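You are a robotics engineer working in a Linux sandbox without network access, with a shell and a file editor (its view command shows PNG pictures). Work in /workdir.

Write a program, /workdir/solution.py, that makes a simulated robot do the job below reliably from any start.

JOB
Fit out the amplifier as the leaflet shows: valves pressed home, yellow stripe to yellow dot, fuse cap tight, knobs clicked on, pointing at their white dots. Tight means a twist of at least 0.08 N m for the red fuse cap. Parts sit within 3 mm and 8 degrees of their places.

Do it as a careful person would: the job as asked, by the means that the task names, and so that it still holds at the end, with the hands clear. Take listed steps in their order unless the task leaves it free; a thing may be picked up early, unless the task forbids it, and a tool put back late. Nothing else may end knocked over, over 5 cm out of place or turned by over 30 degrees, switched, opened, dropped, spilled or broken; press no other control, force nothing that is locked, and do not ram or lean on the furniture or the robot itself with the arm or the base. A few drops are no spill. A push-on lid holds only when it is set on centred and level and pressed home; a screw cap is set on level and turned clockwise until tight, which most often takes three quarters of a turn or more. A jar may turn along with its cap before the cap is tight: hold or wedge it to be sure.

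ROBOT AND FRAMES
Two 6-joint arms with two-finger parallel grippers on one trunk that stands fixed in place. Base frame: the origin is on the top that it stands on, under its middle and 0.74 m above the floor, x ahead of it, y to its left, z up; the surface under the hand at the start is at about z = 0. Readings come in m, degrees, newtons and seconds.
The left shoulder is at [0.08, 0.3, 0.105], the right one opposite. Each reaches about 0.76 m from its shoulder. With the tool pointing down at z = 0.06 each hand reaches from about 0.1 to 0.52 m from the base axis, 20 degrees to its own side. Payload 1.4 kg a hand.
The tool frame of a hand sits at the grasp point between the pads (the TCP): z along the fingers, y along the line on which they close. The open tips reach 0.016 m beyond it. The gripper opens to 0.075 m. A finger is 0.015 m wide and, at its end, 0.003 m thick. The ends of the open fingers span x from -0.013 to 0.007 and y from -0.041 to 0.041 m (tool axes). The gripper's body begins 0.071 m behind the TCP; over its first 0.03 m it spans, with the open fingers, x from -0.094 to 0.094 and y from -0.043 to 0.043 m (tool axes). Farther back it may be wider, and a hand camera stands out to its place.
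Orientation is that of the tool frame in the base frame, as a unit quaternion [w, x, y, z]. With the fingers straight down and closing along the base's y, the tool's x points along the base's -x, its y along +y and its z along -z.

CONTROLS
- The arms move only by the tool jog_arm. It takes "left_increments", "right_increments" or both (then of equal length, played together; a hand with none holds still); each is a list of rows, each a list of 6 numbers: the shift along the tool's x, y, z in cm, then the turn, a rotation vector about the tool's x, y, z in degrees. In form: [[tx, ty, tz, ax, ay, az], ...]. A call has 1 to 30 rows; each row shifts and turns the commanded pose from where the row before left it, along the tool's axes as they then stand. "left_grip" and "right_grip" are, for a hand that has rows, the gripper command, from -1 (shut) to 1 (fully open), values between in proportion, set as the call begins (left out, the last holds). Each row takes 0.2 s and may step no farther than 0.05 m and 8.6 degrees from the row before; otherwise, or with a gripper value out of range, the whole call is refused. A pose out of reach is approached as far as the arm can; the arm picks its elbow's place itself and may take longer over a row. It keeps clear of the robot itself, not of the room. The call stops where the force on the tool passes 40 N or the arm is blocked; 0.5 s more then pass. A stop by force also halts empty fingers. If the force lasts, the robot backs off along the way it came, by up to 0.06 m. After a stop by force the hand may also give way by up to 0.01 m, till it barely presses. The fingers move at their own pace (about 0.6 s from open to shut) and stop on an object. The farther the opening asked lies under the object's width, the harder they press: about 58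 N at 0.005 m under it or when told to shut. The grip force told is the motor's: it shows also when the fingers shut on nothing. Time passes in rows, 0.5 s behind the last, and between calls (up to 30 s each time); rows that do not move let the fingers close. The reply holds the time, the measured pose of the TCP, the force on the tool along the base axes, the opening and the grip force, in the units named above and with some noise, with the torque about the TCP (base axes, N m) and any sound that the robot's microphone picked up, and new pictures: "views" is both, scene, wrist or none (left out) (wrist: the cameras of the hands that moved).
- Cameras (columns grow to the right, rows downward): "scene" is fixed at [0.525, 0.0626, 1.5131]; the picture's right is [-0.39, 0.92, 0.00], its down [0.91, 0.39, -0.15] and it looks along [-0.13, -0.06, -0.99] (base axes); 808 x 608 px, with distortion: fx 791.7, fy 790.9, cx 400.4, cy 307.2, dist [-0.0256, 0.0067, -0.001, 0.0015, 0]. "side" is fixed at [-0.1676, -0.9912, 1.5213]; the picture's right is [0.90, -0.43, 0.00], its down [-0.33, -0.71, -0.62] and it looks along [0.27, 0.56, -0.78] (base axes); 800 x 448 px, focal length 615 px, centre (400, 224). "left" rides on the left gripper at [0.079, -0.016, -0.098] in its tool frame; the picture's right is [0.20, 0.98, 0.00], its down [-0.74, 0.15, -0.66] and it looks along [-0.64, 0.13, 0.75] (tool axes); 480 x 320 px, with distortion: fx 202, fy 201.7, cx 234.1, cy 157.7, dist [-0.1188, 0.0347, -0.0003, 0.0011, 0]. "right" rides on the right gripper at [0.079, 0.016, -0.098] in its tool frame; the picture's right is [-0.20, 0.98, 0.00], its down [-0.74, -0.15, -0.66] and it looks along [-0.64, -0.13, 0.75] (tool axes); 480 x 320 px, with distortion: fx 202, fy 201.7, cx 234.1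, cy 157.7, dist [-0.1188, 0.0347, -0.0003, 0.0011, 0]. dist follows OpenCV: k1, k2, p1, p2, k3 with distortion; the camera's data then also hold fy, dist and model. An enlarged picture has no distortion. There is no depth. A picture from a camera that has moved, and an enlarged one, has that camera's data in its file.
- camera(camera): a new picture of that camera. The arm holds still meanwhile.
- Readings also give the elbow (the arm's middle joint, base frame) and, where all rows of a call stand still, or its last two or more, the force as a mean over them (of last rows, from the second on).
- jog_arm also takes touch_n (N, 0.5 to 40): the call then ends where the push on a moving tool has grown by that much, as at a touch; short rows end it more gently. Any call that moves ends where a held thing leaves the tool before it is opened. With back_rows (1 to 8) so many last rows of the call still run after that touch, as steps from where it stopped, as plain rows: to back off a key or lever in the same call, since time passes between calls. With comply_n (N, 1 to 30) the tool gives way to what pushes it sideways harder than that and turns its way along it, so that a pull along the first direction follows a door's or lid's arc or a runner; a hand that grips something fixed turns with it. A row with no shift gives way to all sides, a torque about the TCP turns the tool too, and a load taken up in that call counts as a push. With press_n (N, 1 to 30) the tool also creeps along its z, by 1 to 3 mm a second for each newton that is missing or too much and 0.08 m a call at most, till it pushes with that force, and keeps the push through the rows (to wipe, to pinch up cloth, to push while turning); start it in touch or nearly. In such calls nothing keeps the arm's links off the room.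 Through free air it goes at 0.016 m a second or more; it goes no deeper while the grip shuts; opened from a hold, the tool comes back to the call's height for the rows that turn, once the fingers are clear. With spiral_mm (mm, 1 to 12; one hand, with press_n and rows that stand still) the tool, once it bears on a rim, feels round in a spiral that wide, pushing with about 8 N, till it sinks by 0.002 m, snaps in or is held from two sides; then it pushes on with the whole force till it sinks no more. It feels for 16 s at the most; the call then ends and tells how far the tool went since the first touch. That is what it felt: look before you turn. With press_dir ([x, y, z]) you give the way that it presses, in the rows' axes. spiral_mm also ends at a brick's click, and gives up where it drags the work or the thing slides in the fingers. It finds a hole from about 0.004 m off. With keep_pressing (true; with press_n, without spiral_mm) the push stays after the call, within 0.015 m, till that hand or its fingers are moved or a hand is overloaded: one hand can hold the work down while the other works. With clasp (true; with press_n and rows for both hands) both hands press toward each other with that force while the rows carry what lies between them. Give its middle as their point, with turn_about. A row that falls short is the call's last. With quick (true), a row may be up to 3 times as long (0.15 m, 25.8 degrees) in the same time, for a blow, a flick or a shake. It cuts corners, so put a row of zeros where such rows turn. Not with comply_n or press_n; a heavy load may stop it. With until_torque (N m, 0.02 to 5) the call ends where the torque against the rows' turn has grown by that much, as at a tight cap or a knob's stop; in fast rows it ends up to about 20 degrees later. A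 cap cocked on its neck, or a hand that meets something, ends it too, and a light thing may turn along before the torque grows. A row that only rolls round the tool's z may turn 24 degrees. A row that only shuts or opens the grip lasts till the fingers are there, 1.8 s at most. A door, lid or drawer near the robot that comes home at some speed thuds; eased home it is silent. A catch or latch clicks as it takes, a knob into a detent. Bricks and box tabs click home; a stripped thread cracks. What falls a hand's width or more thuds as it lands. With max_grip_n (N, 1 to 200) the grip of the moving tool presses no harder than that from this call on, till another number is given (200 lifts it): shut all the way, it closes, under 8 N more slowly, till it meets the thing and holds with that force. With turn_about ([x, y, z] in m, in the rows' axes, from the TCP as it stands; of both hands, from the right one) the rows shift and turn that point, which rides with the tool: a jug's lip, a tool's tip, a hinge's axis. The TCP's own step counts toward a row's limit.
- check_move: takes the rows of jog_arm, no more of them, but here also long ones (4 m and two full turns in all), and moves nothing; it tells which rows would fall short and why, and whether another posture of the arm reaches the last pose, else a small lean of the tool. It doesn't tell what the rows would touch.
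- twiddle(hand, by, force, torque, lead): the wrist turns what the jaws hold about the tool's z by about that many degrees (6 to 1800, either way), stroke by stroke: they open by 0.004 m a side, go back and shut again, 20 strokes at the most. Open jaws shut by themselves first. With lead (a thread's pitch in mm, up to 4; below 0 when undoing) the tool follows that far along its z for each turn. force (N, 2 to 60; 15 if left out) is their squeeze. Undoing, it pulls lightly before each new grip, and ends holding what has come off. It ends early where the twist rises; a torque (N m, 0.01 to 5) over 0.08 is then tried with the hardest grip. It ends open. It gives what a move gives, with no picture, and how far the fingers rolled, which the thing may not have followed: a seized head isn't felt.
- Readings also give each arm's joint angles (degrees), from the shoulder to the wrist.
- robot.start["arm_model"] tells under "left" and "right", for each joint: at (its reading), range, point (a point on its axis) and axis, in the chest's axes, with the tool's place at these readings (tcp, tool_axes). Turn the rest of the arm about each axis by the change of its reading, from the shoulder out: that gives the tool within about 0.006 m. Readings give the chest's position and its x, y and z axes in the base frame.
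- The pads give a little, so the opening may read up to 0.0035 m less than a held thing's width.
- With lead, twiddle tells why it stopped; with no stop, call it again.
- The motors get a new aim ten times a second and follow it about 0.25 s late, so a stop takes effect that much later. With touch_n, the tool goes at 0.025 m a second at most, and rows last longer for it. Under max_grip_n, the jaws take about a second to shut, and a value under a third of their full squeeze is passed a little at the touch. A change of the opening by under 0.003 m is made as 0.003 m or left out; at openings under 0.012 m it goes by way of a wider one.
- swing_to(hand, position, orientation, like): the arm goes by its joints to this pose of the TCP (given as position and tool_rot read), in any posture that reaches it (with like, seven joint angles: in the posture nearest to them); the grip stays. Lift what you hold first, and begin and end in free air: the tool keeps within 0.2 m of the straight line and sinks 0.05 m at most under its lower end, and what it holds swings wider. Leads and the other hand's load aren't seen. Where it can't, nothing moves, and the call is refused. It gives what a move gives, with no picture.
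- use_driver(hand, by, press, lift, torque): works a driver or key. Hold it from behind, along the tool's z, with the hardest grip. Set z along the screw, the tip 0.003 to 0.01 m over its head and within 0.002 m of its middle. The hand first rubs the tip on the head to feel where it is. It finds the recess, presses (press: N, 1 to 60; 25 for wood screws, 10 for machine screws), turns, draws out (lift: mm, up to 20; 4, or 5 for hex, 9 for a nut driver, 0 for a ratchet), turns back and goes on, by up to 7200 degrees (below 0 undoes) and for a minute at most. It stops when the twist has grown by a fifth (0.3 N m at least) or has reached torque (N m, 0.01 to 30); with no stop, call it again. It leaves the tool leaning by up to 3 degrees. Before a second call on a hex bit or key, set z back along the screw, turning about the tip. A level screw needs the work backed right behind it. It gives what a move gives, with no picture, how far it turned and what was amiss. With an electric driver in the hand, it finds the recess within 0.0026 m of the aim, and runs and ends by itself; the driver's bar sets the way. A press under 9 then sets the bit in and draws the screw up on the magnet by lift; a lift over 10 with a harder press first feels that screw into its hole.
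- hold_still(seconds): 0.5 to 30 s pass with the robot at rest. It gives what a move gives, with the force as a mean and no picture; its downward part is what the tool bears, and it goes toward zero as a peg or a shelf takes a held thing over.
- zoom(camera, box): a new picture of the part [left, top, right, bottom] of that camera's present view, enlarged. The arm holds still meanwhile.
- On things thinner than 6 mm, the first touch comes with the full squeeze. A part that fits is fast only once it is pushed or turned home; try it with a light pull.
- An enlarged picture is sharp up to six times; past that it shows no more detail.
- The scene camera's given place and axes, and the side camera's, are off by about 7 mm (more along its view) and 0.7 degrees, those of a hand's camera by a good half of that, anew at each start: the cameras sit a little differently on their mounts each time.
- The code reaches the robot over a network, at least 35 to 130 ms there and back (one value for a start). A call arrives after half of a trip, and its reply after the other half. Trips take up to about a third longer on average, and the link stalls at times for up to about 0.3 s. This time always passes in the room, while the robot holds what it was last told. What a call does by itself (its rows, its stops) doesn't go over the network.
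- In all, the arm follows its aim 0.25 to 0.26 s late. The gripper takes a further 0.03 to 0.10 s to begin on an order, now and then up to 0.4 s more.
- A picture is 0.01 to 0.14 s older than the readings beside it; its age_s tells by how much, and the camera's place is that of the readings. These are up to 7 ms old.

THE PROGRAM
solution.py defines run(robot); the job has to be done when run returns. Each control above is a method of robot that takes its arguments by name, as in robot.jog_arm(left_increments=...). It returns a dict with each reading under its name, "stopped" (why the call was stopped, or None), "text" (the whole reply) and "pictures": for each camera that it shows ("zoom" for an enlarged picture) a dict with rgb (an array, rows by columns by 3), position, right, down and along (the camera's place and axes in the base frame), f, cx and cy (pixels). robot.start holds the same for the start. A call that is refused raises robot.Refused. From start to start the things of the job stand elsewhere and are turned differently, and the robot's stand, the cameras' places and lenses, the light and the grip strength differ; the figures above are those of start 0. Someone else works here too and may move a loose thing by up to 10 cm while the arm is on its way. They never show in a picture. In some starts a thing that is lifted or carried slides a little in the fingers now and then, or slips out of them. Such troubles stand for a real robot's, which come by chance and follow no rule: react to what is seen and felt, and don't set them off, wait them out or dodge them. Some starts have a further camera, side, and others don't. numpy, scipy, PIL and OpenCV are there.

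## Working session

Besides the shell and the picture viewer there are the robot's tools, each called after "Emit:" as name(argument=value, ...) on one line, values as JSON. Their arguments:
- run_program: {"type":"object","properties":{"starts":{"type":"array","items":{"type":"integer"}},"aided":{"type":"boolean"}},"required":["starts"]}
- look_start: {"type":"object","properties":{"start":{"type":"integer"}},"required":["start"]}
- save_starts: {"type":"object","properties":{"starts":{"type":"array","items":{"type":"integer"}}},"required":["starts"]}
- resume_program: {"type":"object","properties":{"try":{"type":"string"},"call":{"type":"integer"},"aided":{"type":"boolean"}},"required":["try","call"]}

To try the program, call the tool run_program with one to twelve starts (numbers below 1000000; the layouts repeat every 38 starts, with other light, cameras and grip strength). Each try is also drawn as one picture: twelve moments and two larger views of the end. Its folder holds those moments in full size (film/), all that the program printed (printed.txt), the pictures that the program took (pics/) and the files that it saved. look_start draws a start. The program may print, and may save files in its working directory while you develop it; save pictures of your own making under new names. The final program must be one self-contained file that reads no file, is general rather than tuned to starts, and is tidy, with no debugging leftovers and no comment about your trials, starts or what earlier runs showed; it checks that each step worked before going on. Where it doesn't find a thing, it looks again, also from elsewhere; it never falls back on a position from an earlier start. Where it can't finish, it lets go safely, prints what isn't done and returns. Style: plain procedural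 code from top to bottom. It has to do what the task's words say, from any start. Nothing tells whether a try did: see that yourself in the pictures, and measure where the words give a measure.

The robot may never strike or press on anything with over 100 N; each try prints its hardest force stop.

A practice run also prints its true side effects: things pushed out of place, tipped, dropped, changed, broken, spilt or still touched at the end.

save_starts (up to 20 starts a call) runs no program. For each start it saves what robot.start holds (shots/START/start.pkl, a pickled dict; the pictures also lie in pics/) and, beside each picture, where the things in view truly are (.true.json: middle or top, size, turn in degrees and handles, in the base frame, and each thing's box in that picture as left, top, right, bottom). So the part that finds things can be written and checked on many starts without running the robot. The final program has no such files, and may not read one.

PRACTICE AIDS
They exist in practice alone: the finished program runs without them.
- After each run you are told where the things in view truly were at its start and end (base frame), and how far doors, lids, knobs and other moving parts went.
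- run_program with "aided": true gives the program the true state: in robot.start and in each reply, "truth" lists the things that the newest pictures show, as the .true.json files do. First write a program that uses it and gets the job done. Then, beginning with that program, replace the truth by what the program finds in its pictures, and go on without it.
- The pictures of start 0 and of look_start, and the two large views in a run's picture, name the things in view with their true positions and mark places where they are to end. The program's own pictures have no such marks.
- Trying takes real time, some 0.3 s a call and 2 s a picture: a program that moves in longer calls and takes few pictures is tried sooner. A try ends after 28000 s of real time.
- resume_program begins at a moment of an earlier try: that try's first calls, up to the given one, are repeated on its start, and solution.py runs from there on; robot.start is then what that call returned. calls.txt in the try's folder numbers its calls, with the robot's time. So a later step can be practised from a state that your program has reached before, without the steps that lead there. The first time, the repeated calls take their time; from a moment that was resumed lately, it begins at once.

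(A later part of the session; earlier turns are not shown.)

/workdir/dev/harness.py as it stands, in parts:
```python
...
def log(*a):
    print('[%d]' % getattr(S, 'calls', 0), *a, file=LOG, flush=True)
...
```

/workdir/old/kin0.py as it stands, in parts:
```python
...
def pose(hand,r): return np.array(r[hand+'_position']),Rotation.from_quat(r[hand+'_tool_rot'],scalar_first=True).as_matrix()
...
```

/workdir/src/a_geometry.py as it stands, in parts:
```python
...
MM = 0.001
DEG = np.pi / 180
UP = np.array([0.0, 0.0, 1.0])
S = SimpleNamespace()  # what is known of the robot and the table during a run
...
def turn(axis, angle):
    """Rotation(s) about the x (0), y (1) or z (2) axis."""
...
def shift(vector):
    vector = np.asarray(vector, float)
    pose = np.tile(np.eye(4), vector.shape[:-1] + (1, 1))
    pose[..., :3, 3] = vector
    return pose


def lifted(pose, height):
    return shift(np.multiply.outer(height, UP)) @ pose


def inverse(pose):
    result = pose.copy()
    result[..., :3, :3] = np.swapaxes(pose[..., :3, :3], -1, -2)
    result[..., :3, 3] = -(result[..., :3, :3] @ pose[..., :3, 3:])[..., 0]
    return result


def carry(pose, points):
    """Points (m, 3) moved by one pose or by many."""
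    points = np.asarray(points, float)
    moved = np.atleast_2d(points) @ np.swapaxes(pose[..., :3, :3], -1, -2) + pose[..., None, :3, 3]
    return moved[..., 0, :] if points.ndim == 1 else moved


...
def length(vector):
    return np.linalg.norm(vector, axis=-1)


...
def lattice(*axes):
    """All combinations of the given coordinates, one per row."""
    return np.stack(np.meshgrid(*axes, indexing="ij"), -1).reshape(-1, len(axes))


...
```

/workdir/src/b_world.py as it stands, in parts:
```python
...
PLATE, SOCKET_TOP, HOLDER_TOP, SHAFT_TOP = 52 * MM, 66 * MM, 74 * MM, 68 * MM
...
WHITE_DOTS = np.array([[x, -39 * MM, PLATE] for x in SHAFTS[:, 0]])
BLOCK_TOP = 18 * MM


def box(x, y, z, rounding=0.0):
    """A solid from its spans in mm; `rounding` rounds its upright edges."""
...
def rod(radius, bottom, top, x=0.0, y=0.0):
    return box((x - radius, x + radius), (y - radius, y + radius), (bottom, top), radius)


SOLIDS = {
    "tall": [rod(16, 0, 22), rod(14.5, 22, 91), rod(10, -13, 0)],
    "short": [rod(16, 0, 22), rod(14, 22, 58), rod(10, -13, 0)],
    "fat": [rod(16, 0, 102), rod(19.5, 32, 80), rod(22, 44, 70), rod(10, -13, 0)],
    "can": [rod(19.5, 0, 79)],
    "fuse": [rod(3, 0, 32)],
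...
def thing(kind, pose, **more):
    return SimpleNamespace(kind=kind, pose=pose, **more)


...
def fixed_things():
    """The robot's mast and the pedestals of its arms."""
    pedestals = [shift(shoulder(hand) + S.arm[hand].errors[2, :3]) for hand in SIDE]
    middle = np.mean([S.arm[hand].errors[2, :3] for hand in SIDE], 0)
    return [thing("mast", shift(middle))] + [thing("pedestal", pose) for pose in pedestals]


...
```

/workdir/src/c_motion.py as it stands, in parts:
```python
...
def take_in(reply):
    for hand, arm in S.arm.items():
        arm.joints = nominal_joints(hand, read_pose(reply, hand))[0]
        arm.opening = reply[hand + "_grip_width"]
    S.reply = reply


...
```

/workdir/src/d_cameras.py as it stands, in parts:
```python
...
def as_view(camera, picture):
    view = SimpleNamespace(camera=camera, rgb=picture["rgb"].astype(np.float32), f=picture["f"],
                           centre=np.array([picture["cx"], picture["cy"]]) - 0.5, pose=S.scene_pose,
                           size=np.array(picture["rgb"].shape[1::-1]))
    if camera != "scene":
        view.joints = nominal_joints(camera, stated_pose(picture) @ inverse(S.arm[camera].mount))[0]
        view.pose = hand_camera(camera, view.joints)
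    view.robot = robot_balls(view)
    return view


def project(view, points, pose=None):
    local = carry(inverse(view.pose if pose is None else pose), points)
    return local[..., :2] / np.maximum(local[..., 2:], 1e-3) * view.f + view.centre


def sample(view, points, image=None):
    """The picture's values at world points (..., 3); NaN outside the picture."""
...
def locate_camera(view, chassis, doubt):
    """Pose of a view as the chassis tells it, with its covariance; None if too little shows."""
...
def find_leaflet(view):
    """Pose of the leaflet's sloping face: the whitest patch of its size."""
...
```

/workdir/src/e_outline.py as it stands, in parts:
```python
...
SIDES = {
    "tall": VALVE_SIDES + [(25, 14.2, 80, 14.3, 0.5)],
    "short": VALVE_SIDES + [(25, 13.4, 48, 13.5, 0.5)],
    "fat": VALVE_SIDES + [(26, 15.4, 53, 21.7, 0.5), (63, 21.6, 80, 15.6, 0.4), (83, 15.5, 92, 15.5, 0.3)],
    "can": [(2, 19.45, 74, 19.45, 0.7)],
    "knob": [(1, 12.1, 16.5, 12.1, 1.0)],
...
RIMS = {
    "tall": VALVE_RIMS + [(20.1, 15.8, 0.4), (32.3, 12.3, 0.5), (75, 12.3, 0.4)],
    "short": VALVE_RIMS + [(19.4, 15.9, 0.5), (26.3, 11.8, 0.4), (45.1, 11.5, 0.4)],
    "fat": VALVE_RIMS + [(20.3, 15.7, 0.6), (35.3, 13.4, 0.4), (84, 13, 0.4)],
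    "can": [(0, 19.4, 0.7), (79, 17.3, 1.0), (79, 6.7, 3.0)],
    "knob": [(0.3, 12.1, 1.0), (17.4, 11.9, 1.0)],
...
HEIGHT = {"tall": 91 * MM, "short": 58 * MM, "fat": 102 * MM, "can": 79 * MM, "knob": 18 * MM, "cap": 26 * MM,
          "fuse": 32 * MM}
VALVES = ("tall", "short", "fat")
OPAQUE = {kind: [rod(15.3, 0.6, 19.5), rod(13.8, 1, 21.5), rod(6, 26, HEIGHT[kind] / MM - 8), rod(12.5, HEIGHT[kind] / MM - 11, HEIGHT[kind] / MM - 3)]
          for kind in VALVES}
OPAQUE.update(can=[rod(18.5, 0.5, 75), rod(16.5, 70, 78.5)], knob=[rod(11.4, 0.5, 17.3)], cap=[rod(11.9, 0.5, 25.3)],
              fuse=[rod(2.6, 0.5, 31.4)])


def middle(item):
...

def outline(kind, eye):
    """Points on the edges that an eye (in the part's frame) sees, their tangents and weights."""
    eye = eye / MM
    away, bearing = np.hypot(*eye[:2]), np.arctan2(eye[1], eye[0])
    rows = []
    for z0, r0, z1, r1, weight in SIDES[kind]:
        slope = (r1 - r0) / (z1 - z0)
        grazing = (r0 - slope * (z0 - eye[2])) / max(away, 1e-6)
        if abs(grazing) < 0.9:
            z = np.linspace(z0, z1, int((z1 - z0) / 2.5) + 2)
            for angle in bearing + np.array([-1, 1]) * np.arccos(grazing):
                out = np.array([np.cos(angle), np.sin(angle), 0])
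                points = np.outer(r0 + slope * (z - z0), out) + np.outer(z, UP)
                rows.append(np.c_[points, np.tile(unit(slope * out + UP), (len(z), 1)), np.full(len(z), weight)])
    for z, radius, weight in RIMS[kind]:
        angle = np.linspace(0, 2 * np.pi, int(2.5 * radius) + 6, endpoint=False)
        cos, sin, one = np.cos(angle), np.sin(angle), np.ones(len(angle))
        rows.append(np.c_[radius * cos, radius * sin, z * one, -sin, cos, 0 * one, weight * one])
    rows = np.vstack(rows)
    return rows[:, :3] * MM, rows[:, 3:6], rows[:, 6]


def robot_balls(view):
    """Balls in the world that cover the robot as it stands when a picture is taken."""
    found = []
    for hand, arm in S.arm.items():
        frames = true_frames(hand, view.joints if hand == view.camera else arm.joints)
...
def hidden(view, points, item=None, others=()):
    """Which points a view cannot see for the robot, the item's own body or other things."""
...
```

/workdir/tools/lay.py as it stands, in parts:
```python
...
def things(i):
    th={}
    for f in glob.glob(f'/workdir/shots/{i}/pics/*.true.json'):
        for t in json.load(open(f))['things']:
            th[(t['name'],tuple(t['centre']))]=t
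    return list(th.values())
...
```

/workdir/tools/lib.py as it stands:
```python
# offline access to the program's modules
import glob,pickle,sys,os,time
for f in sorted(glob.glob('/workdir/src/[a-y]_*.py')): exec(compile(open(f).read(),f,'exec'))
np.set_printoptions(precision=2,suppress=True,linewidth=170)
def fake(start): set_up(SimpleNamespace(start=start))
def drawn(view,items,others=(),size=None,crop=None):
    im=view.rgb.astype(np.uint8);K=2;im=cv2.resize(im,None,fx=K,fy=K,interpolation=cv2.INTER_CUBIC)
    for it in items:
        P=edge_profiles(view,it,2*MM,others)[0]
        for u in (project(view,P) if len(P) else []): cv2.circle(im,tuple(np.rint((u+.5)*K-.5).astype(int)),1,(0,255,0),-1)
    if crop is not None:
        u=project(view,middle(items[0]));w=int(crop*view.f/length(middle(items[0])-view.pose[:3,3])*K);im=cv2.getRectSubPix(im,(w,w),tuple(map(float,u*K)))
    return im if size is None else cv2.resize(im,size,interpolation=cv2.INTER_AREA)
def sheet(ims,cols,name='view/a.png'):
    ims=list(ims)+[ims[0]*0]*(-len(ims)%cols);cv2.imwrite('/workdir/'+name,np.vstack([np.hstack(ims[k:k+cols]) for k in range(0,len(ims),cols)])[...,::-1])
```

View /workdir/view/a.png

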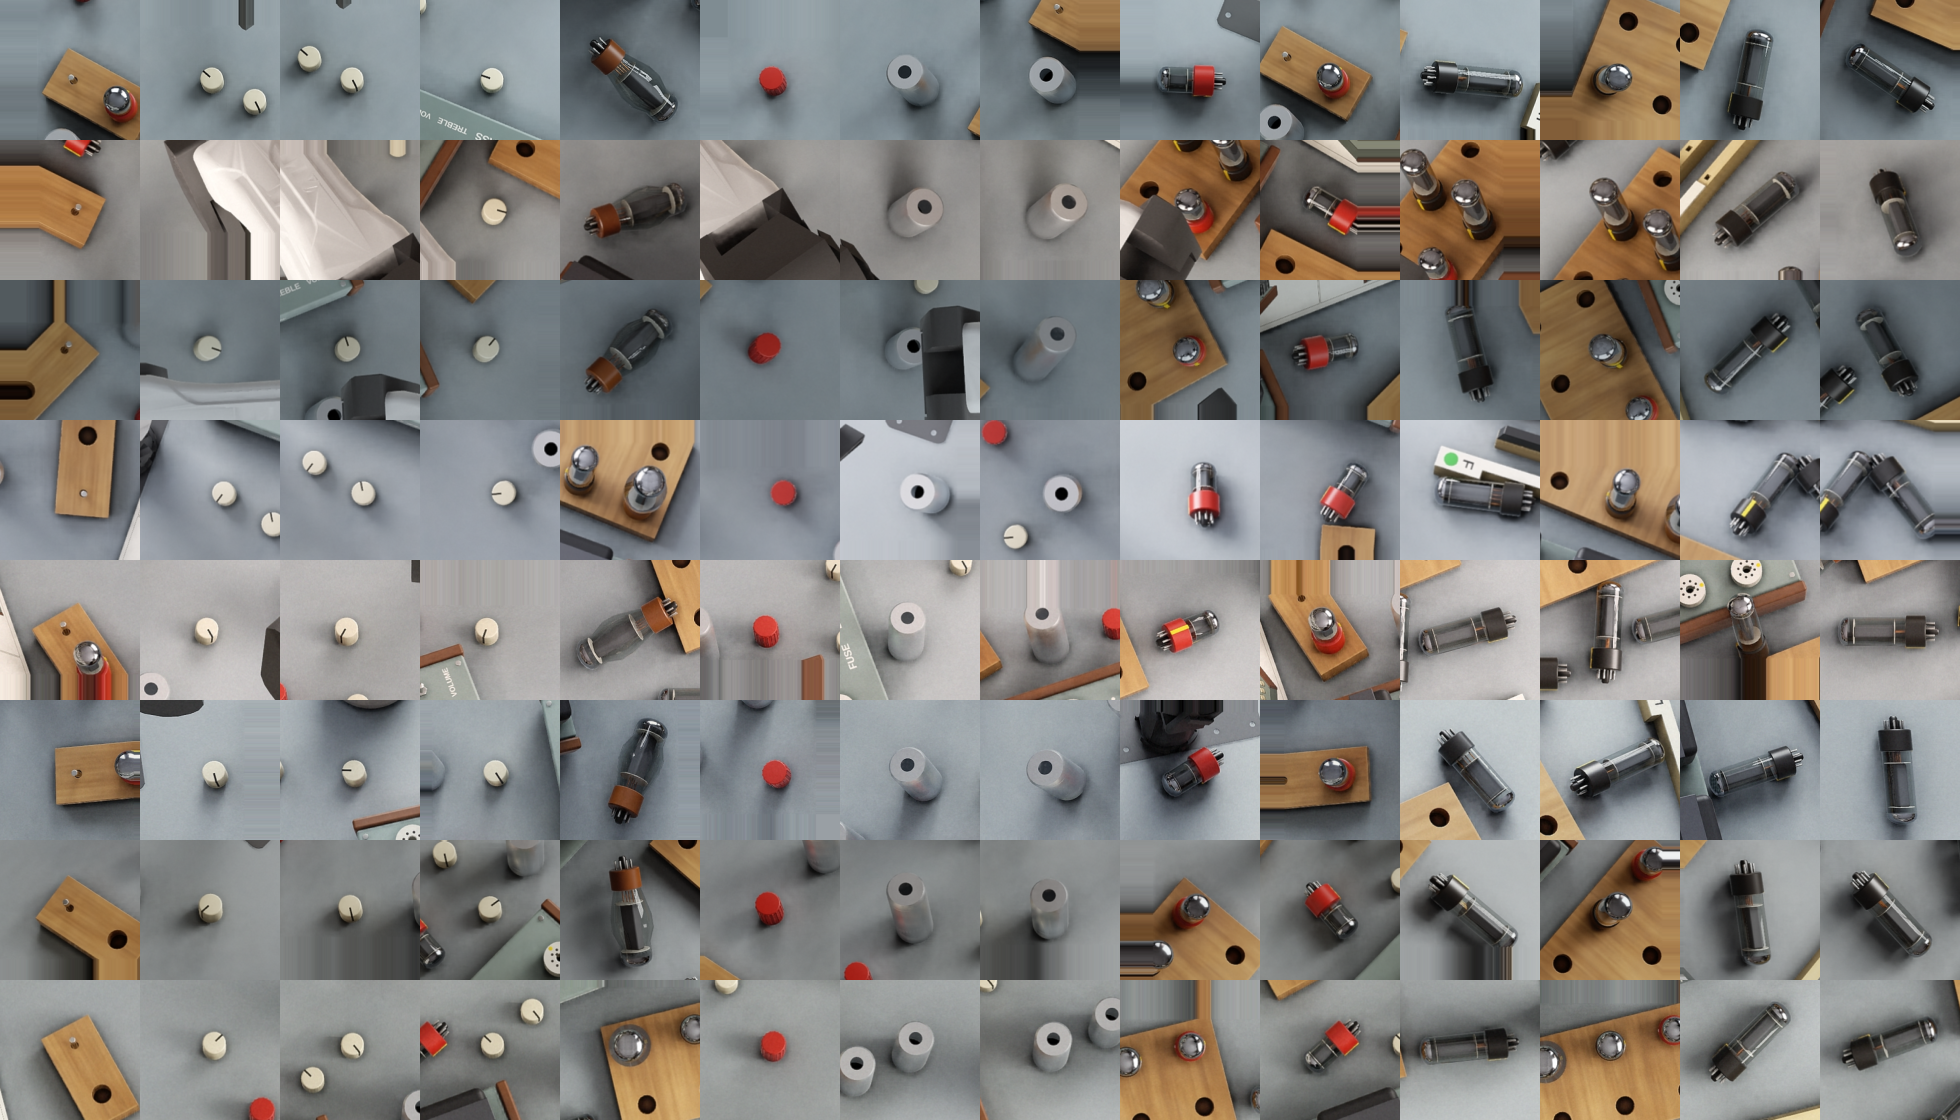

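```bash
cd /workdir; cat > tools/surv.py <<'E'
# load an old survey: scene camera located against the true chassis
def survey_data(i):
    D=pickle.load(open(f'/workdir/data/survey{i}.pkl','rb'));fake(D['start']);take_in(D['reply'])
    T=list({(t['name'],tuple(t['centre'])):t for t in D['start']['truth']+D['reply']['truth']}.values())
    c=[t for t in T if 'chassis' in t['name']][0];S.chassis=thing('chassis',shift([*c['centre'][:2],0])@turn(2,c['yaw']*DEG))
    z=[as_view('scene',r['pictures']['zoom']) for r in D['scene']]
    w=min(z[1:],key=lambda w:length(project(w,S.chassis.pose[:3,3])-[404,304]))
    L=locate_camera(w,S.chassis.pose,(.01,.7*DEG)) or locate_camera(z[0],S.chassis.pose,(.01,.7*DEG))
    if L: S.scene_pose=L[0]
    for v in z:v.pose=S.scene_pose
    S.things=[S.chassis,thing('leaflet',find_leaflet(z[0]))]
    return T,z,L is not None
E
cat > /tmp/a.py <<'E'
exec(open('/workdir/tools/lib.py').read());exec(open('/workdir/tools/surv.py').read())
R={}
for i in range(13):
    T,z,ok=survey_data(i)
    for t in T:
        c=np.array(t['centre']);n=t['name']
        v=max(z[1:],key=lambda v:-np.abs(project(v,c)/v.size-.5).max())
        if hidden(v,c[None]).any():continue
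        tint=np.log(v.rgb+12)
        g=tint[::8,::8].reshape(-1,3);g=g[np.ptp(g,axis=1)<.4];l=g.mean(1);g=g[l>np.percentile(l,30)];ref=np.median(g,0)
        def add(k,P):
            s=np.nanmedian(sample(v,np.array(P).reshape(-1,3),tint),0)-ref;R.setdefault(k,[]).append([s.mean(),s[0]-s[1],s[1]-s[2]])
        ring=lambda r,h:c*[1,1,0]+[0,0,h]+r*np.array([[np.cos(a),np.sin(a),0] for a in np.arange(12)*.52])
        if 'knob' in n: add('knob',ring(.006,.018));add('table',ring(.025,0))
        if 'cap' in n: add('cap',ring(.005,.026))
        if 'can' in n: add('cantop',ring(.012,.079));add('canhole',ring(.002,.079))
        if 'large' in n: add('wood',ring(.012,.018))
        if 'chassis' in n: add('plate',carry(S.chassis.pose,[[-.03,-.03,.052],[.02,-.03,.052],[.085,0,.052]]));add('cheek',carry(S.chassis.pose,[[-.158,-.03,.054],[.158,-.03,.054]]))
        if 'valve' in n and 'block' not in n and 80<t['tilt']<100:
            a=t['yaw']*DEG+np.pi/2;u=np.array([np.cos(a),np.sin(a),0]);d=t['size'][2]/2-.024
            s=[np.nanmean(sample(v,c+np.outer([d-.003,d,d+.003],k*u),tint),0) for k in(1,-1)]
            k=(1,-1)[np.argmax([(q[0]-q[1]) if 'tall' not in n else -q.mean() for q in s])]
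            add(n[:4]+'base',c+np.outer([d-.003,d,d+.003],k*u));add(n[:4]+'anode',c-np.outer([.005,.01,.015],k*u))
for k,a in R.items():print('%-10s'%k,len(a),*[np.nanpercentile(np.array(a)[:,j],[3,50,97]) for j in range(3)])
E
python3 /tmp/a.py 2>&1 | grep -v -i warn
```

```text
plate      13 [-0.29 -0.16  0.03] [-0.05 -0.04 -0.01] [0.02 0.04 0.06]
cheek      13 [-0.86 -0.61 -0.4 ] [0.27 0.44 0.5 ] [0.17 0.34 0.4 ]
cantop     24 [-0.14  0.1   0.28] [-0.08  0.04  0.06] [-0.04 -0.    0.01]
canhole    24 [-2.53 -1.08 -0.63] [-0.16 -0.04  0.05] [-0.11 -0.04  0.02]
tallbase   37 [-1.62 -1.32 -0.71] [0.03 0.08 0.12] [-0.05  0.04  0.13]
tallanode  37 [-1.18 -0.59 -0.34] [-0.02  0.02  0.31] [-0.05 -0.    0.21]
fat base   9 [-0.96 -0.71 -0.47] [0.4  0.53 0.59] [0.28 0.47 0.59]
fat anode  9 [-1.29 -0.73 -0.4 ] [-0.01  0.02  0.05] [-0.06 -0.01  0.03]
shorbase   13 [-1.25 -0.54  0.1 ] [0.26 1.1  1.34] [0.01 0.12 0.19]
shoranode  13 [-1.32 -0.81 -0.1 ] [-0.04  0.08  0.61] [-0.03  0.06  0.09]
cap        12 [-0.83 -0.66 -0.58] [1.05 1.17 1.36] [0.09 0.14 0.2 ]
knob       37 [-0.06  0.24  0.38] [0.04 0.07 0.1 ] [0.06 0.11 0.14]
table      37 [-0.44 -0.11  0.05] [-0.04 -0.    0.03] [-0.02 -0.    0.02]
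wood       9 [-0.71 -0.31 -0.17] [0.19 0.3  0.38] [0.3  0.43 0.47]
```

```bash
cd /workdir; python3 - <<'E'
exec(open('tools/lay.py').read().split("if __name__")[0])
import collections
C=collections.Counter();P=collections.defaultdict(list);names=collections.Counter()
for i in range(38):
    for t in things(i):
        names[t['name']]+=1
        P[t['name']].append(t['centre'][:2])
        if 'valve' in t['name'] and 'block' not in t['name']:
            k=(t['name'][:4],t['tilt'],round(t['centre'][2]*1000))
            C[k]+=1
            if k not in (('tall',92,15),('shor',96,16),('fat ',98,23)) and t['tilt']>1:print(i,k,t['centre'][:2],end='; ')
        elif t['tilt']>1:print(i,t['name'],t['tilt'])
print();print([x for x in C.most_common(7)]);
for n in names:print(n,names[n],np.min(P[n],0),np.max(P[n],0))
E
```

```text
1 ('shor', 100, 18) [0.354, -0.055]; 7 ('tall', 92, 16) [0.461, 0.232]; 9 ('tall', 29, 47) [0.362, 0.215]; 10 ('tall', 92, 16) [0.208, 0.449]; 13 ('shor', 100, 18) [0.383, -0.61]; 18 ('fat ', 83, 21) [0.529, 0.371]; 22 ('tall', 21, 51) [0.354, 0.17]; 26 ('tall', 92, 16) [0.354, 0.503]; 26 ('tall', 92, 16) [0.25, 0.283]; 26 ('tall', 92, 16) [0.418, 0.497]; 26 ('fat ', 83, 21) [0.593, 0.218]; 27 ('tall', 92, 16) [0.16, 0.467]; 27 ('tall', 92, 16) [0.483, 0.433]; 30 ('tall', 28, 47) [0.349, 0.264]; 31 ('fat ', 83, 21) [0.558, 0.248]; 35 ('shor', 31, 32) [0.236, -0.029]; 
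[(('tall', 92, 15), 90), (('tall', 0, 57), 52), (('shor', 0, 41), 37), (('shor', 96, 16), 36), (('fat ', 98, 23), 28), (('fat ', 0, 62), 7), (('tall', 92, 16), 7)]
amplifier chassis 38 [ 0.262 -0.345] [0.5   0.193]
screening can 76 [ 0.044 -0.689] [0.506 0.132]
cartridge fuse 37 [ 0.335 -0.643] [ 0.493 -0.093]
tall valve 152 [ 0.084 -0.131] [0.652 0.599]
fat valve 38 [ 0.38  -0.104] [0.629 0.419]
short valve 76 [ 0.08 -0.61] [0.505 0.468]
red fuse cap 38 [ 0.119 -0.634] [ 0.419 -0.04 ]
cream knob 114 [ 0.05  -0.593] [0.395 0.105]
large valve block 19 [0.31  0.252] [0.485 0.452]
small valve block 15 [ 0.334 -0.345] [ 0.486 -0.116]
white f key 2 [0.39  0.316] [0.39  0.316]
black key 3 [0.366 0.293] [0.416 0.359]
```

```bash
cd /workdir; python3 - <<'E'
exec(open('tools/lay.py').read().split("if __name__")[0])
F=[];V=[]
for i in range(38):
    T=things(i);b=[t for t in T if 'small' in t['name']]
    if not b:continue
    b=b[0];a=np.radians(b['yaw']);R=np.array([[np.cos(a),np.sin(a)],[-np.sin(a),np.cos(a)]])
    for t in T:
        p=R@(np.array(t['centre'][:2])-b['centre'][:2])*1000
        if 'cart' in t['name']:F.append(p)
        if 'short' in t['name'] and t['tilt']<5 and np.hypot(*p)<50:V.append(p)
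print(np.mean(F,0),np.std(F,0),np.round(V,1).tolist())
E
cat > src/f_finding.py <<'E'


# ---------------------------------------------------------------- finding things

# Ranges of log brightness, log red over green and log green over blue, against a view's own grey.
COLOURS = {
    "grey": ((-0.9, 0.25), (-0.09, 0.1), (-0.07, 0.08)),
    "dark": ((-9, -0.3), (-0.25, 0.3), (-0.25, 0.25)),
    "black": ((-9, -0.65), (-0.25, 0.25), (-0.25, 0.25)),
    "red": ((-9, 9), (0.75, 9), (-0.3, 0.5)),
    "brown": ((-1.8, -0.2), (0.37, 0.85), (0.2, 0.85)),
    "wood": ((-1.3, 0.4), (0.12, 0.5), (0.2, 0.7)),
    "cream": ((-0.2, 9), (0.0, 0.2), (0.05, 0.24)),
    "yellow": ((-1.5, 9), (-0.15, 0.45), (0.65, 9)),
}
# Coloured stretches of each part in mm: from and to which height, radius, and by which radius the colour has ended.
PATCHES = {
    "tall": [("black", 2, 19.5, 15.7, 21), ("dark", 36, 72, 6, 21)],
    "short": [("red", 2, 19.5, 15.7, 21), ("dark", 29, 43, 6, 20)],
    "fat": [("brown", 2, 19.5, 15.7, 21), ("dark", 40, 80, 6, 28)],
    "can": [("dark", 79, 79, 4.5, 12)],
    "knob": [("cream", 3, 16, 12, 18)],
    "cap": [("red", 3, 23, 12.5, 19)],
    "fuse": [],
}
STOCK = {"large block": 1, "small block": 1, "tall": 4, "fat": 1, "short": 2, "can": 2, "fuse": 1, "cap": 1, "knob": 3}
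LEANS = {"tall": (92, 25), "short": (97, 30), "fat": (98, 83, 25), "can": (0,), "knob": (0,), "cap": (0,)}


def coloured(view, colour):
    """How much each pixel of a view has a colour, from 0 to 1."""
    if not view.colours:
        logs = np.log(cv2.GaussianBlur(view.rgb, (0, 0), 0.6) + 12)
        neutral = logs[::6, ::6].reshape(-1, 3)
        neutral = neutral[np.ptp(neutral, axis=1) <= max(0.4, np.percentile(np.ptp(neutral, axis=1), 10))]
        logs -= np.median(neutral[neutral.mean(1) >= np.percentile(neutral.mean(1), 30)], 0)
        view.colours["tints"] = logs.mean(2), logs[..., 0] - logs[..., 1], logs[..., 1] - logs[..., 2]
    if colour not in view.colours:
        view.colours[colour] = np.prod([np.clip(np.minimum(tint - low, high - tint) / soft + 0.5, 0, 1) for
                                        tint, (low, high), soft in zip(view.colours["tints"], COLOURS[colour], (0.3, 0.06, 0.05))], 0)
    return view.colours[colour]


def share(view, colour, points):
    """The share of each set of points (..., m, 3) that falls on a colour."""
    return np.nan_to_num(sample(view, points, coloured(view, colour))).mean(-1)


def rings(radius, heights, count=12):
    angles, z = lattice(np.arange(count) * 2 * np.pi / count, heights).T
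    return np.c_[radius * np.cos(angles), radius * np.sin(angles), z] * MM


def probes(kind, pose):
    """For each colour of a thing, points in its frame that show it and points round about that do not."""
    if kind in HOLES:
        half = SOLIDS[kind][0][1]
        edge = np.vstack([lattice((-0.8, -0.4, 0, 0.4, 0.8), (-1, 1), [0]), lattice((-1, 1), (-0.8, -0.4, 0, 0.4, 0.8), [0])])
        return [("wood", edge * (half - 5 * MM) + BLOCK_TOP * UP, edge * (half + 8 * MM) + BLOCK_TOP * UP)]
    found = []
    for colour, bottom, top, radius, beyond in PATCHES[kind]:
        level = rings(1, [0]) / MM @ pose[:3, :3]
        outside = level * beyond * MM + np.outer((top + bottom) / 2 + (top - bottom) * 0.3 * level[:, 2], UP) * MM
        outside = outside[np.abs(level[:, 2]) < 0.8] if kind in VALVES else outside
        found.append((colour, rings(0.7 * radius, np.linspace(bottom + 1, top - 1, 3), 6), outside))
    return found


def contrast(view, kind, poses):
    """How well the colours of a thing stand out at each of some poses that lean alike, up to 1."""
    return np.mean([share(view, colour, carry(poses, inside)) - share(view, colour, carry(poses, outside))
                    for colour, inside, outside in probes(kind, poses[0])], 0)


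def resting(kind, tilt):
    """The pose of a part that rests at a tilt on the plane z = 0, its middle over the origin."""
    pose = turn(1, tilt) @ shift(-HEIGHT[kind] / 2 * UP)
    profile = np.array([(radius, 0, z) for z0, r0, z1, r1, _ in SIDES[kind] for z, radius in ((z0, r0), (z1, r1))]
                       + [(radius, 0, z) for z, radius, _ in RIMS[kind]]) * MM
    return lifted(pose, -carry(pose, profile)[:, 2].min() if tilt else HEIGHT[kind] / 2)


def ground(points):
    """Height of the table, a block or the chassis under each point."""
    heights = np.zeros(len(points))
    for item in S.things:
        if item.kind == "chassis" or item.kind in HOLES:
            local = carry(inverse(item.pose), points)
            heights[(np.abs(local[:, :2]) < SOLIDS[item.kind][0][1][:2]).all(1)] = PLATE if item is S.chassis else BLOCK_TOP
    return heights


def guesses(view, kind, places):
    """Poses at which a picture's colours suggest a thing, the best first."""
    found = []
    for tilt in np.array(LEANS.get(kind, [0])) * DEG:
        rest = np.eye(4) if kind in HOLES else resting(kind, tilt)
        colour, inside, _ = probes(kind, rest)[0]
        key = carry(rest, inside.mean(0))
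        spots = places + np.outer(0 if kind in HOLES else ground(places), UP)
        spots = spots[share(view, colour, spots[:, None] + key[2] * UP + rings(20 if kind in HOLES else 3, [0], 4)) > 0.6]
        spots = spots[~hidden(view, spots + key[2] * UP, None, S.things)] if len(spots) else spots
        for angle in np.arange(0, 180, 4) if kind in HOLES else np.arange(0, 360, 9) if tilt else [0]:
            if len(spots):
                poses = shift(spots) @ turn(2, angle * DEG) @ shift(-key * [1, 1, 0]) @ rest
                scores = contrast(view, kind, poses)
                found += [(scores[k], poses[k]) for k in np.flatnonzero(scores > 0.3)]
    found.sort(key=lambda entry: -entry[0])
    poses = np.array([pose for _, pose in found])
    kept = []
    while len(poses) and len(kept) < 4 * STOCK[kind]:
        kept.append(poses[0])
        apart = length(carry(poses, [[0, 0, 0], [0, 0, HEIGHT[kind]]]) - carry(poses[0], [[0, 0, 0], [0, 0, HEIGHT[kind]]]))
        poses = poses[apart.max(1) > (0.06 if kind in HOLES else 0.4 * HEIGHT[kind] + 0.008)]
    return kept
E
python3 - <<'E'
import re
s=open('/workdir/src/d_cameras.py').read()
s=s.replace('size=np.array(picture["rgb"].shape[1::-1]))','size=np.array(picture["rgb"].shape[1::-1]), colours={})')
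open('/workdir/src/d_cameras.py','w').write(s)
s=open('/workdir/src/b_world.py').read()
s=s.replace('BLOCK_TOP = 18 * MM\n','''BLOCK_TOP = 18 * MM
HOLES = {"large block": lattice((-33, 33), (-70, 0, 70), [18]) * MM, "small block": np.array([[-27, 0, 18]]) * MM}
FUSE_HOLE = np.array([33, 0, 18]) * MM
''')
open('/workdir/src/b_world.py','w').write(s)
s=open('/workdir/src/e_outline.py').read()
s=s.replace('''          "fuse": 32 * MM}''','''          "fuse": 32 * MM, "large block": BLOCK_TOP, "small block": BLOCK_TOP}''')
s=s.replace('''              fuse=[rod(2.6, 0.5, 31.4)])
''','''              fuse=[rod(2.6, 0.5, 31.4)])
OPAQUE.update({kind: [(centre, half - 0.5 * MM, 0) for centre, half, _ in SOLIDS[kind]] for kind in HOLES})
''')
s=s.replace('''def outline(kind, eye):
    """Points on the edges that an eye (in the part's frame) sees, their tangents and weights."""
    eye = eye / MM
    away, bearing = np.hypot(*eye[:2]), np.arctan2(eye[1], eye[0])
    rows = []
''','''def circle(z, radius, weight, x=0.0, y=0.0):
    angle = np.linspace(0, 2 * np.pi, int(2.5 * radius) + 6, endpoint=False)
    cos, sin, one = np.cos(angle), np.sin(angle), np.ones(len(angle))
    return np.c_[x + radius * cos, y + radius * sin, z * one, -sin, cos, 0 * one, weight * one]


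def block_edges(kind):
    x, y, _ = SOLIDS[kind][0][1] / MM
    rows = [lattice(np.arange(4 - x, x, 5), (-y, y), (0, 18), [1], [0], [0], [0.5]),
            lattice((-x, x), np.arange(4 - y, y, 5), (0, 18), [0], [1], [0], [0.5])]
    rows += [circle(18, 10.25, 1.0, *hole[:2] / MM) for hole in HOLES[kind]]
    return rows + [circle(18, 4, 0.5, *FUSE_HOLE[:2] / MM)] * (kind == "small block")


def round_edges(kind, eye):
    away, bearing = np.hypot(*eye[:2]), np.arctan2(eye[1], eye[0])
    rows = [circle(*rim) for rim in RIMS[kind]]
''')
a=s.index('    for z, radius, weight in RIMS[kind]:');b=s.index('    return rows[:, :3] * MM')
s=s[:a]+'''    return rows


def outline(kind, eye):
    """Points on the edges that an eye (in the thing's frame) sees, their tangents and weights."""
    rows = np.vstack(block_edges(kind) if kind in HOLES else round_edges(kind, eye / MM))
'''+s[b:]
open('/workdir/src/e_outline.py','w').write(s)
E
cat > tools/t_guess.py <<'E'
exec(open('/workdir/tools/lib.py').read());exec(open('/workdir/tools/surv.py').read())
NAME={'tall':'tall v','fat':'fat v','short':'short v','can':'screen','knob':'knob','cap':'fuse cap','large block':'large','small block':'small','fuse':'cartr'}
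for i in map(int,sys.argv[1:]):
    T,z,ok=survey_data(i);v=z[0];out=[];t0=time.time()
    places=lattice(np.arange(0,.72,.003),np.arange(-.75,.75,.003),[0])
    for kind in STOCK:
        if kind=='fuse':continue
        G=guesses(v,kind,places);s=''
        tr=[t for t in T if NAME[kind] in t['name'] and (t['tilt']>5 or kind not in VALVES)]
        for P in G:
            c=carry(P,[0,0,(HEIGHT[kind]-.013*(kind in VALVES))/2]);d=min([length(c[:2]-t['centre'][:2]) for t in tr],default=1)
            s+=' %d%s'%(contrast(v,kind,P[None])[0]*100,'*' if d<.01 else '')
        out.append(f'{kind[:5]}({len(tr)}):{s}')
    print(i,ok,'%.1fs'%(time.time()-t0),' | '.join(out))
E
python3 tools/t_guess.py 0 1 2 3 4 5 6 7 8 9 10 11 12
```

```text
[33.08574675  0.21708756] [0.38689215 0.36952588] [[-27.2, 0.4], [-27.2, -0.3], [-26.1, -0.2], [-27.0, -0.9], [-26.9, -0.0]]
0 True 6.2s large(1): 100* 56 44 41 | small(0): 100 75 75 50 | tall(3): 90 86 79 76 75 73 73 72 71 70 70 69 67 67 66 65 | fat(1): 48 44 42 42 | short(1): 72* 69 60 59 59 58 55 53* | can(2): 100* 100* 94 86 86 85 84 82 | cap(1): 99* 95 | knob(3): 93* 92* 87* 51 47 46 46 44 43 42 41 41
1 True 6.3s large(1): 63 52 50 46 | small(0): 94 73 70 68 | tall(3): 96 89 88 81 80 72 71 70 69 69 66 66 66 65 65 64 | fat(0): 70 57 56 53 | short(2): 83 69 68 68* 64 64 62 61 | can(2): 81 79 78 76 75 75 74 74 | cap(1): 99* 86 | knob(3): 39 35 32
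2 True 8.2s large(1): 64* 62 62 47 | small(1): 100* 79 59 57 | tall(2): 91 88 85 81 78 78 78 76 76 76 72 72 70 69 69 69 | fat(1): 71 69 68 67 | short(1): 57 56 53 52 50 49 48* 47 | can(2): 100* 100* 83 82 80 79 79 78 | cap(1): 74 52 | knob(3): 98* 47 47 44 42 42 41 40 40 39 39 38
3 True 4.8s large(0): 96 52 44 40 | small(1): 100* 75 72 56 | tall(3): 83* 77 77 76 73 72 72 71 71 71 71 70 68 68 67 67 | fat(1): 60 55 52 52 | short(1): 77 71 61* 60 56 56 48 46* | can(2): 100* 99* 84 81 79 79 77 76 | cap(1): 99* 96 | knob(3): 55* 48 47 47 46 44 44 42 42* 39 39 38
4 True 8.4s large(1): 96* 64 57 50 | small(0): 100 78 75 60 | tall(2): 84 79 78 77 77 76 75 74 74 74 73 73* 72 71 71 69 | fat(1): 66* 64 64 54 | short(2): 79* 69 68* 66* 60 59 58 57 | can(2): 100* 99* 94 92 90 85 84 84 | cap(1): 98 97* 67 | knob(3): 65* 56 54 54 52 51 50 49* 46 46 45 44
5 True 5.0s large(1): 100* 62 52 50 | small(0): 100 75 65 56 | tall(3): 90 90 87 83 82 80 78* 77 75 74 73 71 71 69 69 67 | fat(0): 68 65 62 57 | short(1): 65 64 60 60* 58 55 53 50 | can(2): 100* 100* 89 88 83 82 77 75 | cap(1): 100* 93 | knob(3): 87* 76* 70 65* 58 54 54 54 54 50 49 49
6 True 4.9s large(1): 99* 53 52 51 | small(1): 100* 75 75 66 | tall(3): 93 89 88 87 82 82 77 77 74 72 71 71 70 69* 68 68 | fat(1): 66 65 64 64 | short(1): 67 55 54 52 51* 51 50* 48 | can(2): 100* 81* 80 78 76 74 74 74 | cap(1): 98* 67 | knob(3): 44 43 42 42 42 40 39 39 39 38 37 37
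7 True 2.4s large(0): 99 39 36 35 | small(0): 100 75 59 59 | tall(3): 86 83 82 82 81 79 75 72 68 67 66 66 65 65 63 62 | fat(0): 70 70 65 63 | short(2): 69 64 64 61 60 58 53 52 | can(2): 99* 97* 82 81 80 78 76 74 | cap(1): 81* 79 56 | knob(3): 94* 93* 92* 58 57 56 56 56 55 55 54 53
8 True 5.4s large(0): 100 50 45 43 | small(1): 99* 74 74 65 | tall(3): 93 90 86 81 72 71 71 70 70 69 68 68 68 67 64 64 | fat(1): 64 60* 57 56 | short(0): 59 58 57 56 53 53 52 52 | can(2): 100* 100* 85 81 80 79 76 75 | cap(1): 100* 45 | knob(3): 98* 95* 56 53 52 52 52 52 51 50 49 48
9 True 4.3s large(1): 95* 61 50 49 | small(0): 99 75 68 65 | tall(4): 93 91 91* 82 80 78 77 75* 74 71 71 69 69 68 68 68 | fat(1): 82 72* 65 58 | short(1): 67 65 62* 60 58 55 48* 47 | can(2): 100* 99* 91 86 85 81 81 78 | cap(1): 99* 58 50 | knob(3): 74* 68* 52 51 50* 44 43 42 40 40 39 37
10 True 5.1s large(1): 99* 72 50 48 | small(1): 100* 76 74 59 | tall(4): 82 80 80 74 73* 72 71 71 70 68 66 65 65 65 65 64 | fat(1): 91* 72 71 69 | short(1): 75 62* 57 54* 51 49 49 48 | can(2): 100* 100* 88 86 85 84 84 82 | cap(1): 100* 77 | knob(3): 96* 87* 86* 57 55 55 53 52 52 51 50 49
11 True 5.5s large(0): 95 55 48 46 | small(1): 100* 75 74 59 | tall(3): 93 77 77 77 73 73 73 72 69 68 68 67 67 66 66 66 | fat(1): 73 65* 62 60 | short(1): 69 66 62 61 59* 58 56 55 | can(2): 100* 100* 95 93 92 92 82 80 | cap(1): 99* 88 33 | knob(3): 93* 90* 86* 55 54 53 53 52 52 52 50 50
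12 True 5.1s large(1): 100* 64 55 54 | small(0): 100 75 66 65 | tall(3): 91 88 88 88 85 79 79 78* 74 73 72 71 71 71 71 70 | fat(0): 64 60 59 59 | short(1): 72 66 66* 65* 63 61 53 52* | can(2): 100* 100* 84 82 77 76 75 73 | cap(1): 99* 99 | knob(3): 98* 97* 93* 62 59 57 56 55 55 54 54 52
```

```bash
cd /workdir; python3 - <<'E'
s=open('/workdir/src/f_finding.py').read()
a=s.index('        neutral = logs[::6');b=s.index('        view.colours["tints"]')
s=s[:a]+'''        table = sample(view, WORK_AREA[::23], logs)
        table = table[np.isfinite(table[:, 0])]
        table = table if len(table) > 30 else logs[::6, ::6].reshape(-1, 3)
        table = table[np.ptp(table, axis=1) <= max(0.4, np.percentile(np.ptp(table, axis=1), 10))]
        grey = np.median(table[table.mean(1) >= np.percentile(table.mean(1), 30)], 0)
        for width in (0.1, 0.06, 0.04):
            off = table - grey
            grey += np.average(off, 0, np.exp(-(np.ptp(off, axis=1) / width) ** 2 - (off.mean(1) / 0.3) ** 2) + 1e-12)
        logs -= grey.astype(np.float32)
'''+s[b:]
s=s.replace('LEANS = {','WORK_AREA = lattice(np.arange(0, 0.72, 0.003), np.arange(-0.78, 0.78, 0.003), [0])\nLEANS = {')
s=s.replace('None, S.things)] if','None, S.things + fixed_things())] if')
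open('/workdir/src/f_finding.py','w').write(s)
E
cat > /tmp/a.py <<'E'
exec(open('/workdir/tools/lib.py').read());exec(open('/workdir/tools/surv.py').read())
ims=[]
for i in (0,3,6,11):
    T,z,ok=survey_data(i);v=z[0];im=v.rgb.astype(np.uint8).copy()
    for k,P in enumerate(guesses(v,'tall',WORK_AREA)):
        u=np.rint(project(v,carry(P,[[0,0,0],[0,0,.091]]))).astype(int);cv2.line(im,u[0],u[1],(0,255,0),1);cv2.circle(im,u[0],2,(255,0,0),-1);cv2.putText(im,str(k),u[1],0,.4,(255,255,0))
    im[coloured(v,'cream')>.5]=(255,0,255)
    ims.append(im)
sheet(ims,2)
E
python3 /tmp/a.py
```

```text
(no output)
```

View /workdir/view/a.png

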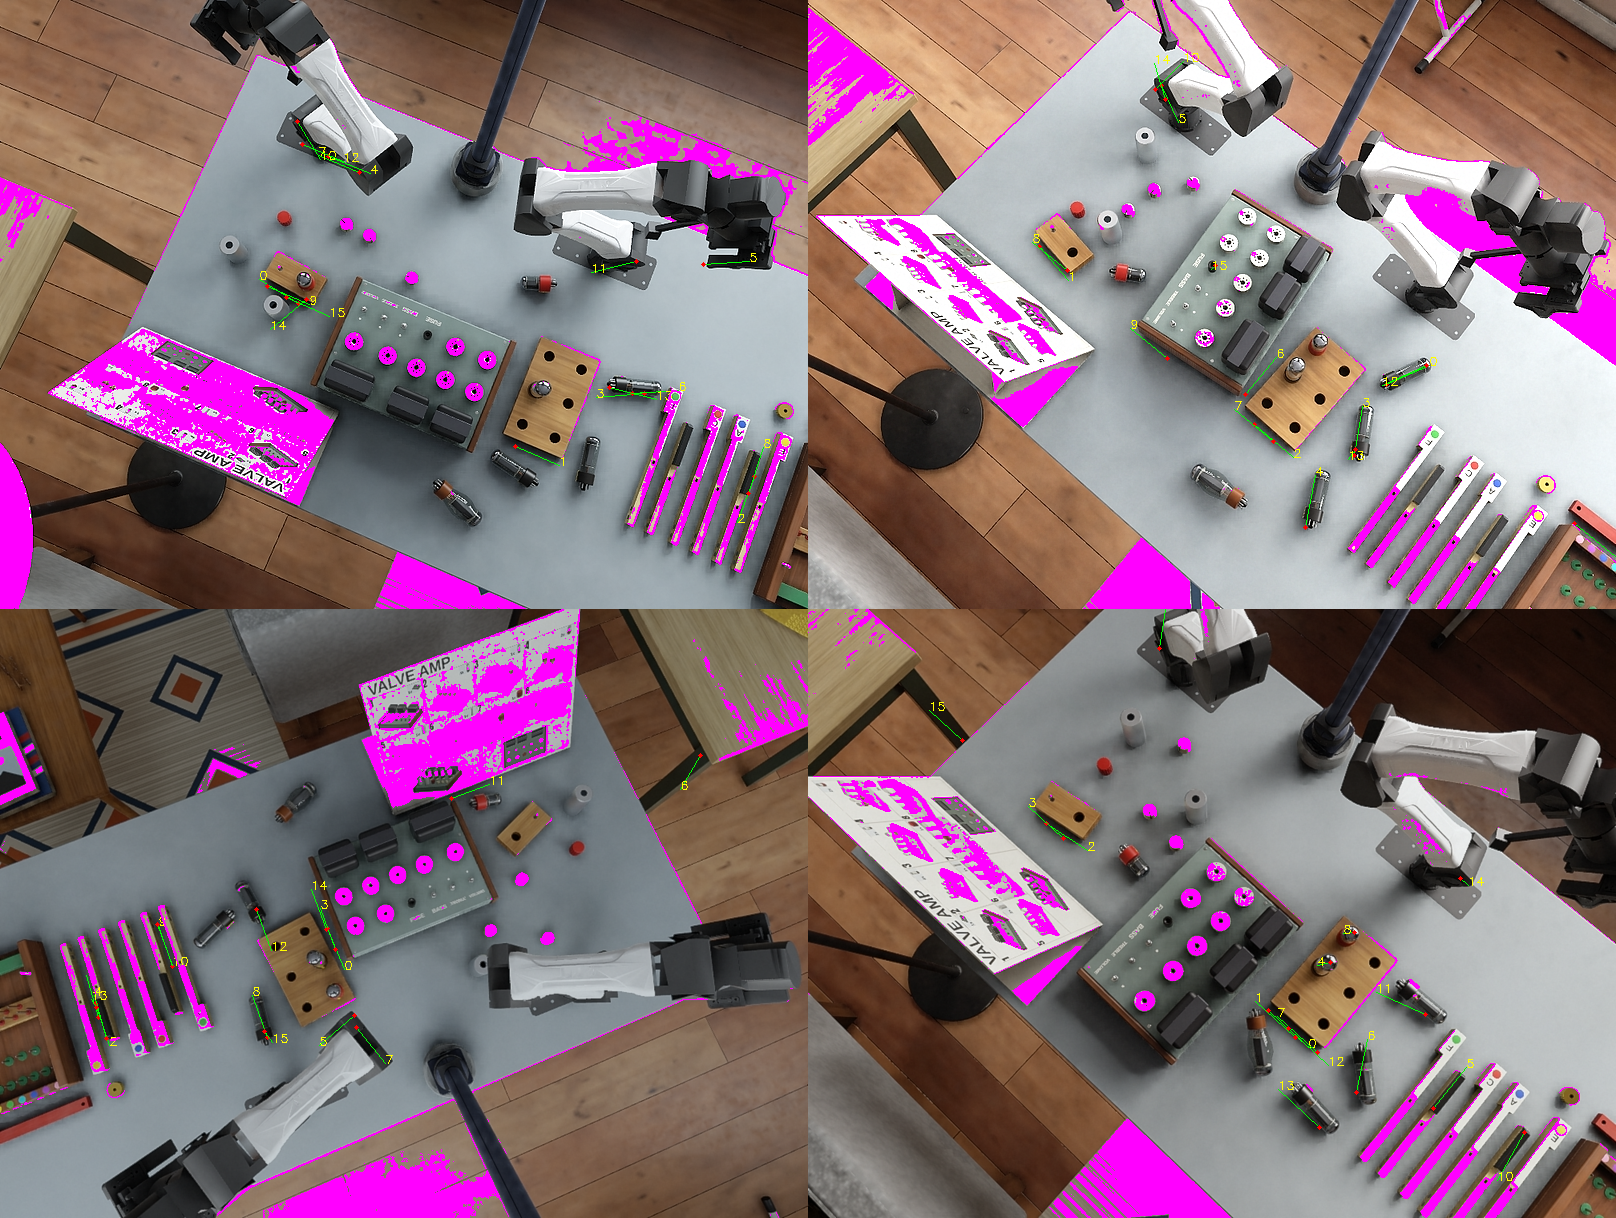

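```bash
cd /workdir; python3 - <<'E'
s=open('/workdir/src/f_finding.py').read()
s=s.replace('''        view.colours["tints"] = logs.mean(2), logs[..., 0] - logs[..., 1], logs[..., 1] - logs[..., 2]
''','''        light = logs.mean(2)
        view.colours["tints"] = light, logs[..., 0] - logs[..., 1], logs[..., 1] - logs[..., 2]
        width = max(3 * MM * view.f / view.pose[2, 3] * -view.pose[2, 2], 1.2)
        grain = np.abs(light - cv2.GaussianBlur(light, (0, 0), width))
        view.colours["glassy"] = np.clip(cv2.GaussianBlur(grain, (0, 0), width) / 0.1 - 0.2, 0, 1) * coloured(view, "dull")
''')
s=s.replace('''    "dark": ((-9''','''    "dull": ((-9, 0.1), (-0.25, 0.3), (-0.25, 0.25)),
    "dark": ((-9''')
s=s.replace('"black": ((-9, -0.65)','"black": ((-9, -0.8)')
s=s.replace('("dark", 36, 72, 6, 21)','("glassy", 26, 86, 14, 23)').replace('("dark", 29, 43, 6, 20)','("glassy", 26, 54, 13, 22)').replace('("dark", 40, 80, 6, 28)','("glassy", 26, 96, 15, 30)')
s=s.replace("    return np.mean([share(view, colour, carry(poses, inside)) - share(view, colour, carry(poses, outside))\n                    for colour, inside, outside in probes(kind, poses[0])], 0)",
"    scores = [share(view, colour, carry(poses, inside)) * (1 - 0.8 * share(view, colour, carry(poses, outside)))\n              for colour, inside, outside in probes(kind, poses[0])]\n    return np.prod(scores, 0) ** (1 / len(scores))")
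s=s.replace("np.linspace(bottom + 1, top - 1, 3), 6)","np.linspace(bottom + 1, top - 1, 3 + int((top - bottom) / 20)), 6)")
open('/workdir/src/f_finding.py','w').write(s)
s=open('/workdir/tools/t_guess.py').read()
s=s.replace("        out.append(","        if 'block' in kind:S.things.append(thing(kind,G[0]));continue\n        if kind in('can','cap'):continue\n        out.append(")
open('/workdir/tools/t_guess.py','w').write(s)
E
python3 tools/t_guess.py 0 1 2 3 4 5 6 7 8 9 10 11 12
```

```text
0 True 9.3s tall(3): 75* 73* 71 71* 70 68 68 68 67 67 66 66* 66 66 66 65 | fat(1): 85* 67 53 52 | short(1): 83* 56 52* 50 50* 48 42 37 | knob(3): 100* 99* 97* 50 50 48 48 48 46 46 46 45
1 True 8.8s tall(3): 75* 73 65 63 63 60 60* 59 59 59 58 57 57 57 57 57 | fat(0): 66 66 60 52 | short(2): 89* 41 41* 39* 38* | knob(3): 99* 95* 95* 72 53 53 53 52 52 52 52 52
2 True 10.1s tall(2): 75 74* 70* 69 63 62 60 60 59 57 57 57 57 56 56 56 | fat(1): 69 69* 62 57 | short(1): 71* 59 58 55* 50 43 39* 39* | knob(3): 98* 51 51 50 49 48 48 47 47 47 47 47
3 True 6.3s tall(3): 72* 72 70* 69* 68 67 67 66 63 63 63 62 62 62 62 62 | fat(1): 78* 61 50 48 | short(1): 89* 60 53 52* 51 49 46* 45 | knob(3): 83* 81* 80* 56 56 56 55 55 54 54 54 53
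4 True 11.6s tall(2): 87* 78 73 71* 70 66 65 63 63 62 62 62 62 61 61 60 | fat(1): 75* 60 58 52 | short(2): 80* 67* 67* 59 56 53* 52 49* | knob(3): 93* 82* 79* 74 72 70 68 66 62 62 58 58
5 True 7.6s tall(3): 78 77* 72* 71* 70 67 67 66 64* 64 64 62 61 60 60 60 | fat(0): 67 62 50 49 | short(1): 84* 57 57 43* 39* 36 36* 35 | knob(3): 95* 91* 84* 73 66 65 64 63 61 59 58 58
6 True 8.7s tall(3): 74 74* 70* 69 66 65 64* 63 63 63 62 61 60 59 59 59 | fat(1): 78* 51 50 49 | short(1): 76* 64* 59 53 45 40 37 37* | knob(3): 98* 98* 97* 62 58 58 55 52 52 51 50 48
7 True 2.8s tall(3): 64 63 62 61 60 60 59* 59 58 58 57 57 56 56 54 53 | fat(0): 42 42 40 39 | short(2): 62* 52* 51* 50* 48 46 45 44 | knob(3): 99* 98* 97* 63 62 62 61 61 61 61 60 60
8 True 7.9s tall(3): 67* 67 66 64 64 62 61 61 61 60 59 59 58 58 58 58* | fat(1): 81* 56 52 52 | short(0): 58 57 47 41 35 35 | knob(3): 99* 97* 61 58 57 57 56 56 56 56 56 56
9 True 7.7s tall(4): 71* 69* 67* 67* 66 63 62 61 61 61 61 59 59 59 59 58 | fat(1): 68* 53 45 45 | short(1): 69* 65 61 56* 50 49 40 38 | knob(3): 92* 84* 80* 59 58 57 57 54 53 52 52 52
10 True 7.8s tall(4): 79 79 77* 73 73* 72* 72 71* 68 67 66 66 66 66 64 64 | fat(1): 81* 59 54 45 | short(1): 81* 55* 50 49 49 49 49* 46* | knob(3): 99* 90* 90* 62 60 60 58 58 58 57 57 56
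11 True 8.9s tall(3): 77* 77 77 75* 72 72* 71 70 69 69 68 68* 67 66 66 66 | fat(1): 81* 63 58 57 | short(1): 87* 53 48 48 48* 47 44* 38 | knob(3): 97* 96* 90* 62 61 60 60 59 59 58 58 58
12 True 8.8s tall(3): 78* 78* 77 74 74 72* 72 69 67 65 63 63 61 61 61 61 | fat(0): 59 57 48 48 | short(1): 88* 54 50* 48 40* 37 31* | knob(3): 98* 98* 93* 67 65 63 61 61 61 59 59 58
```

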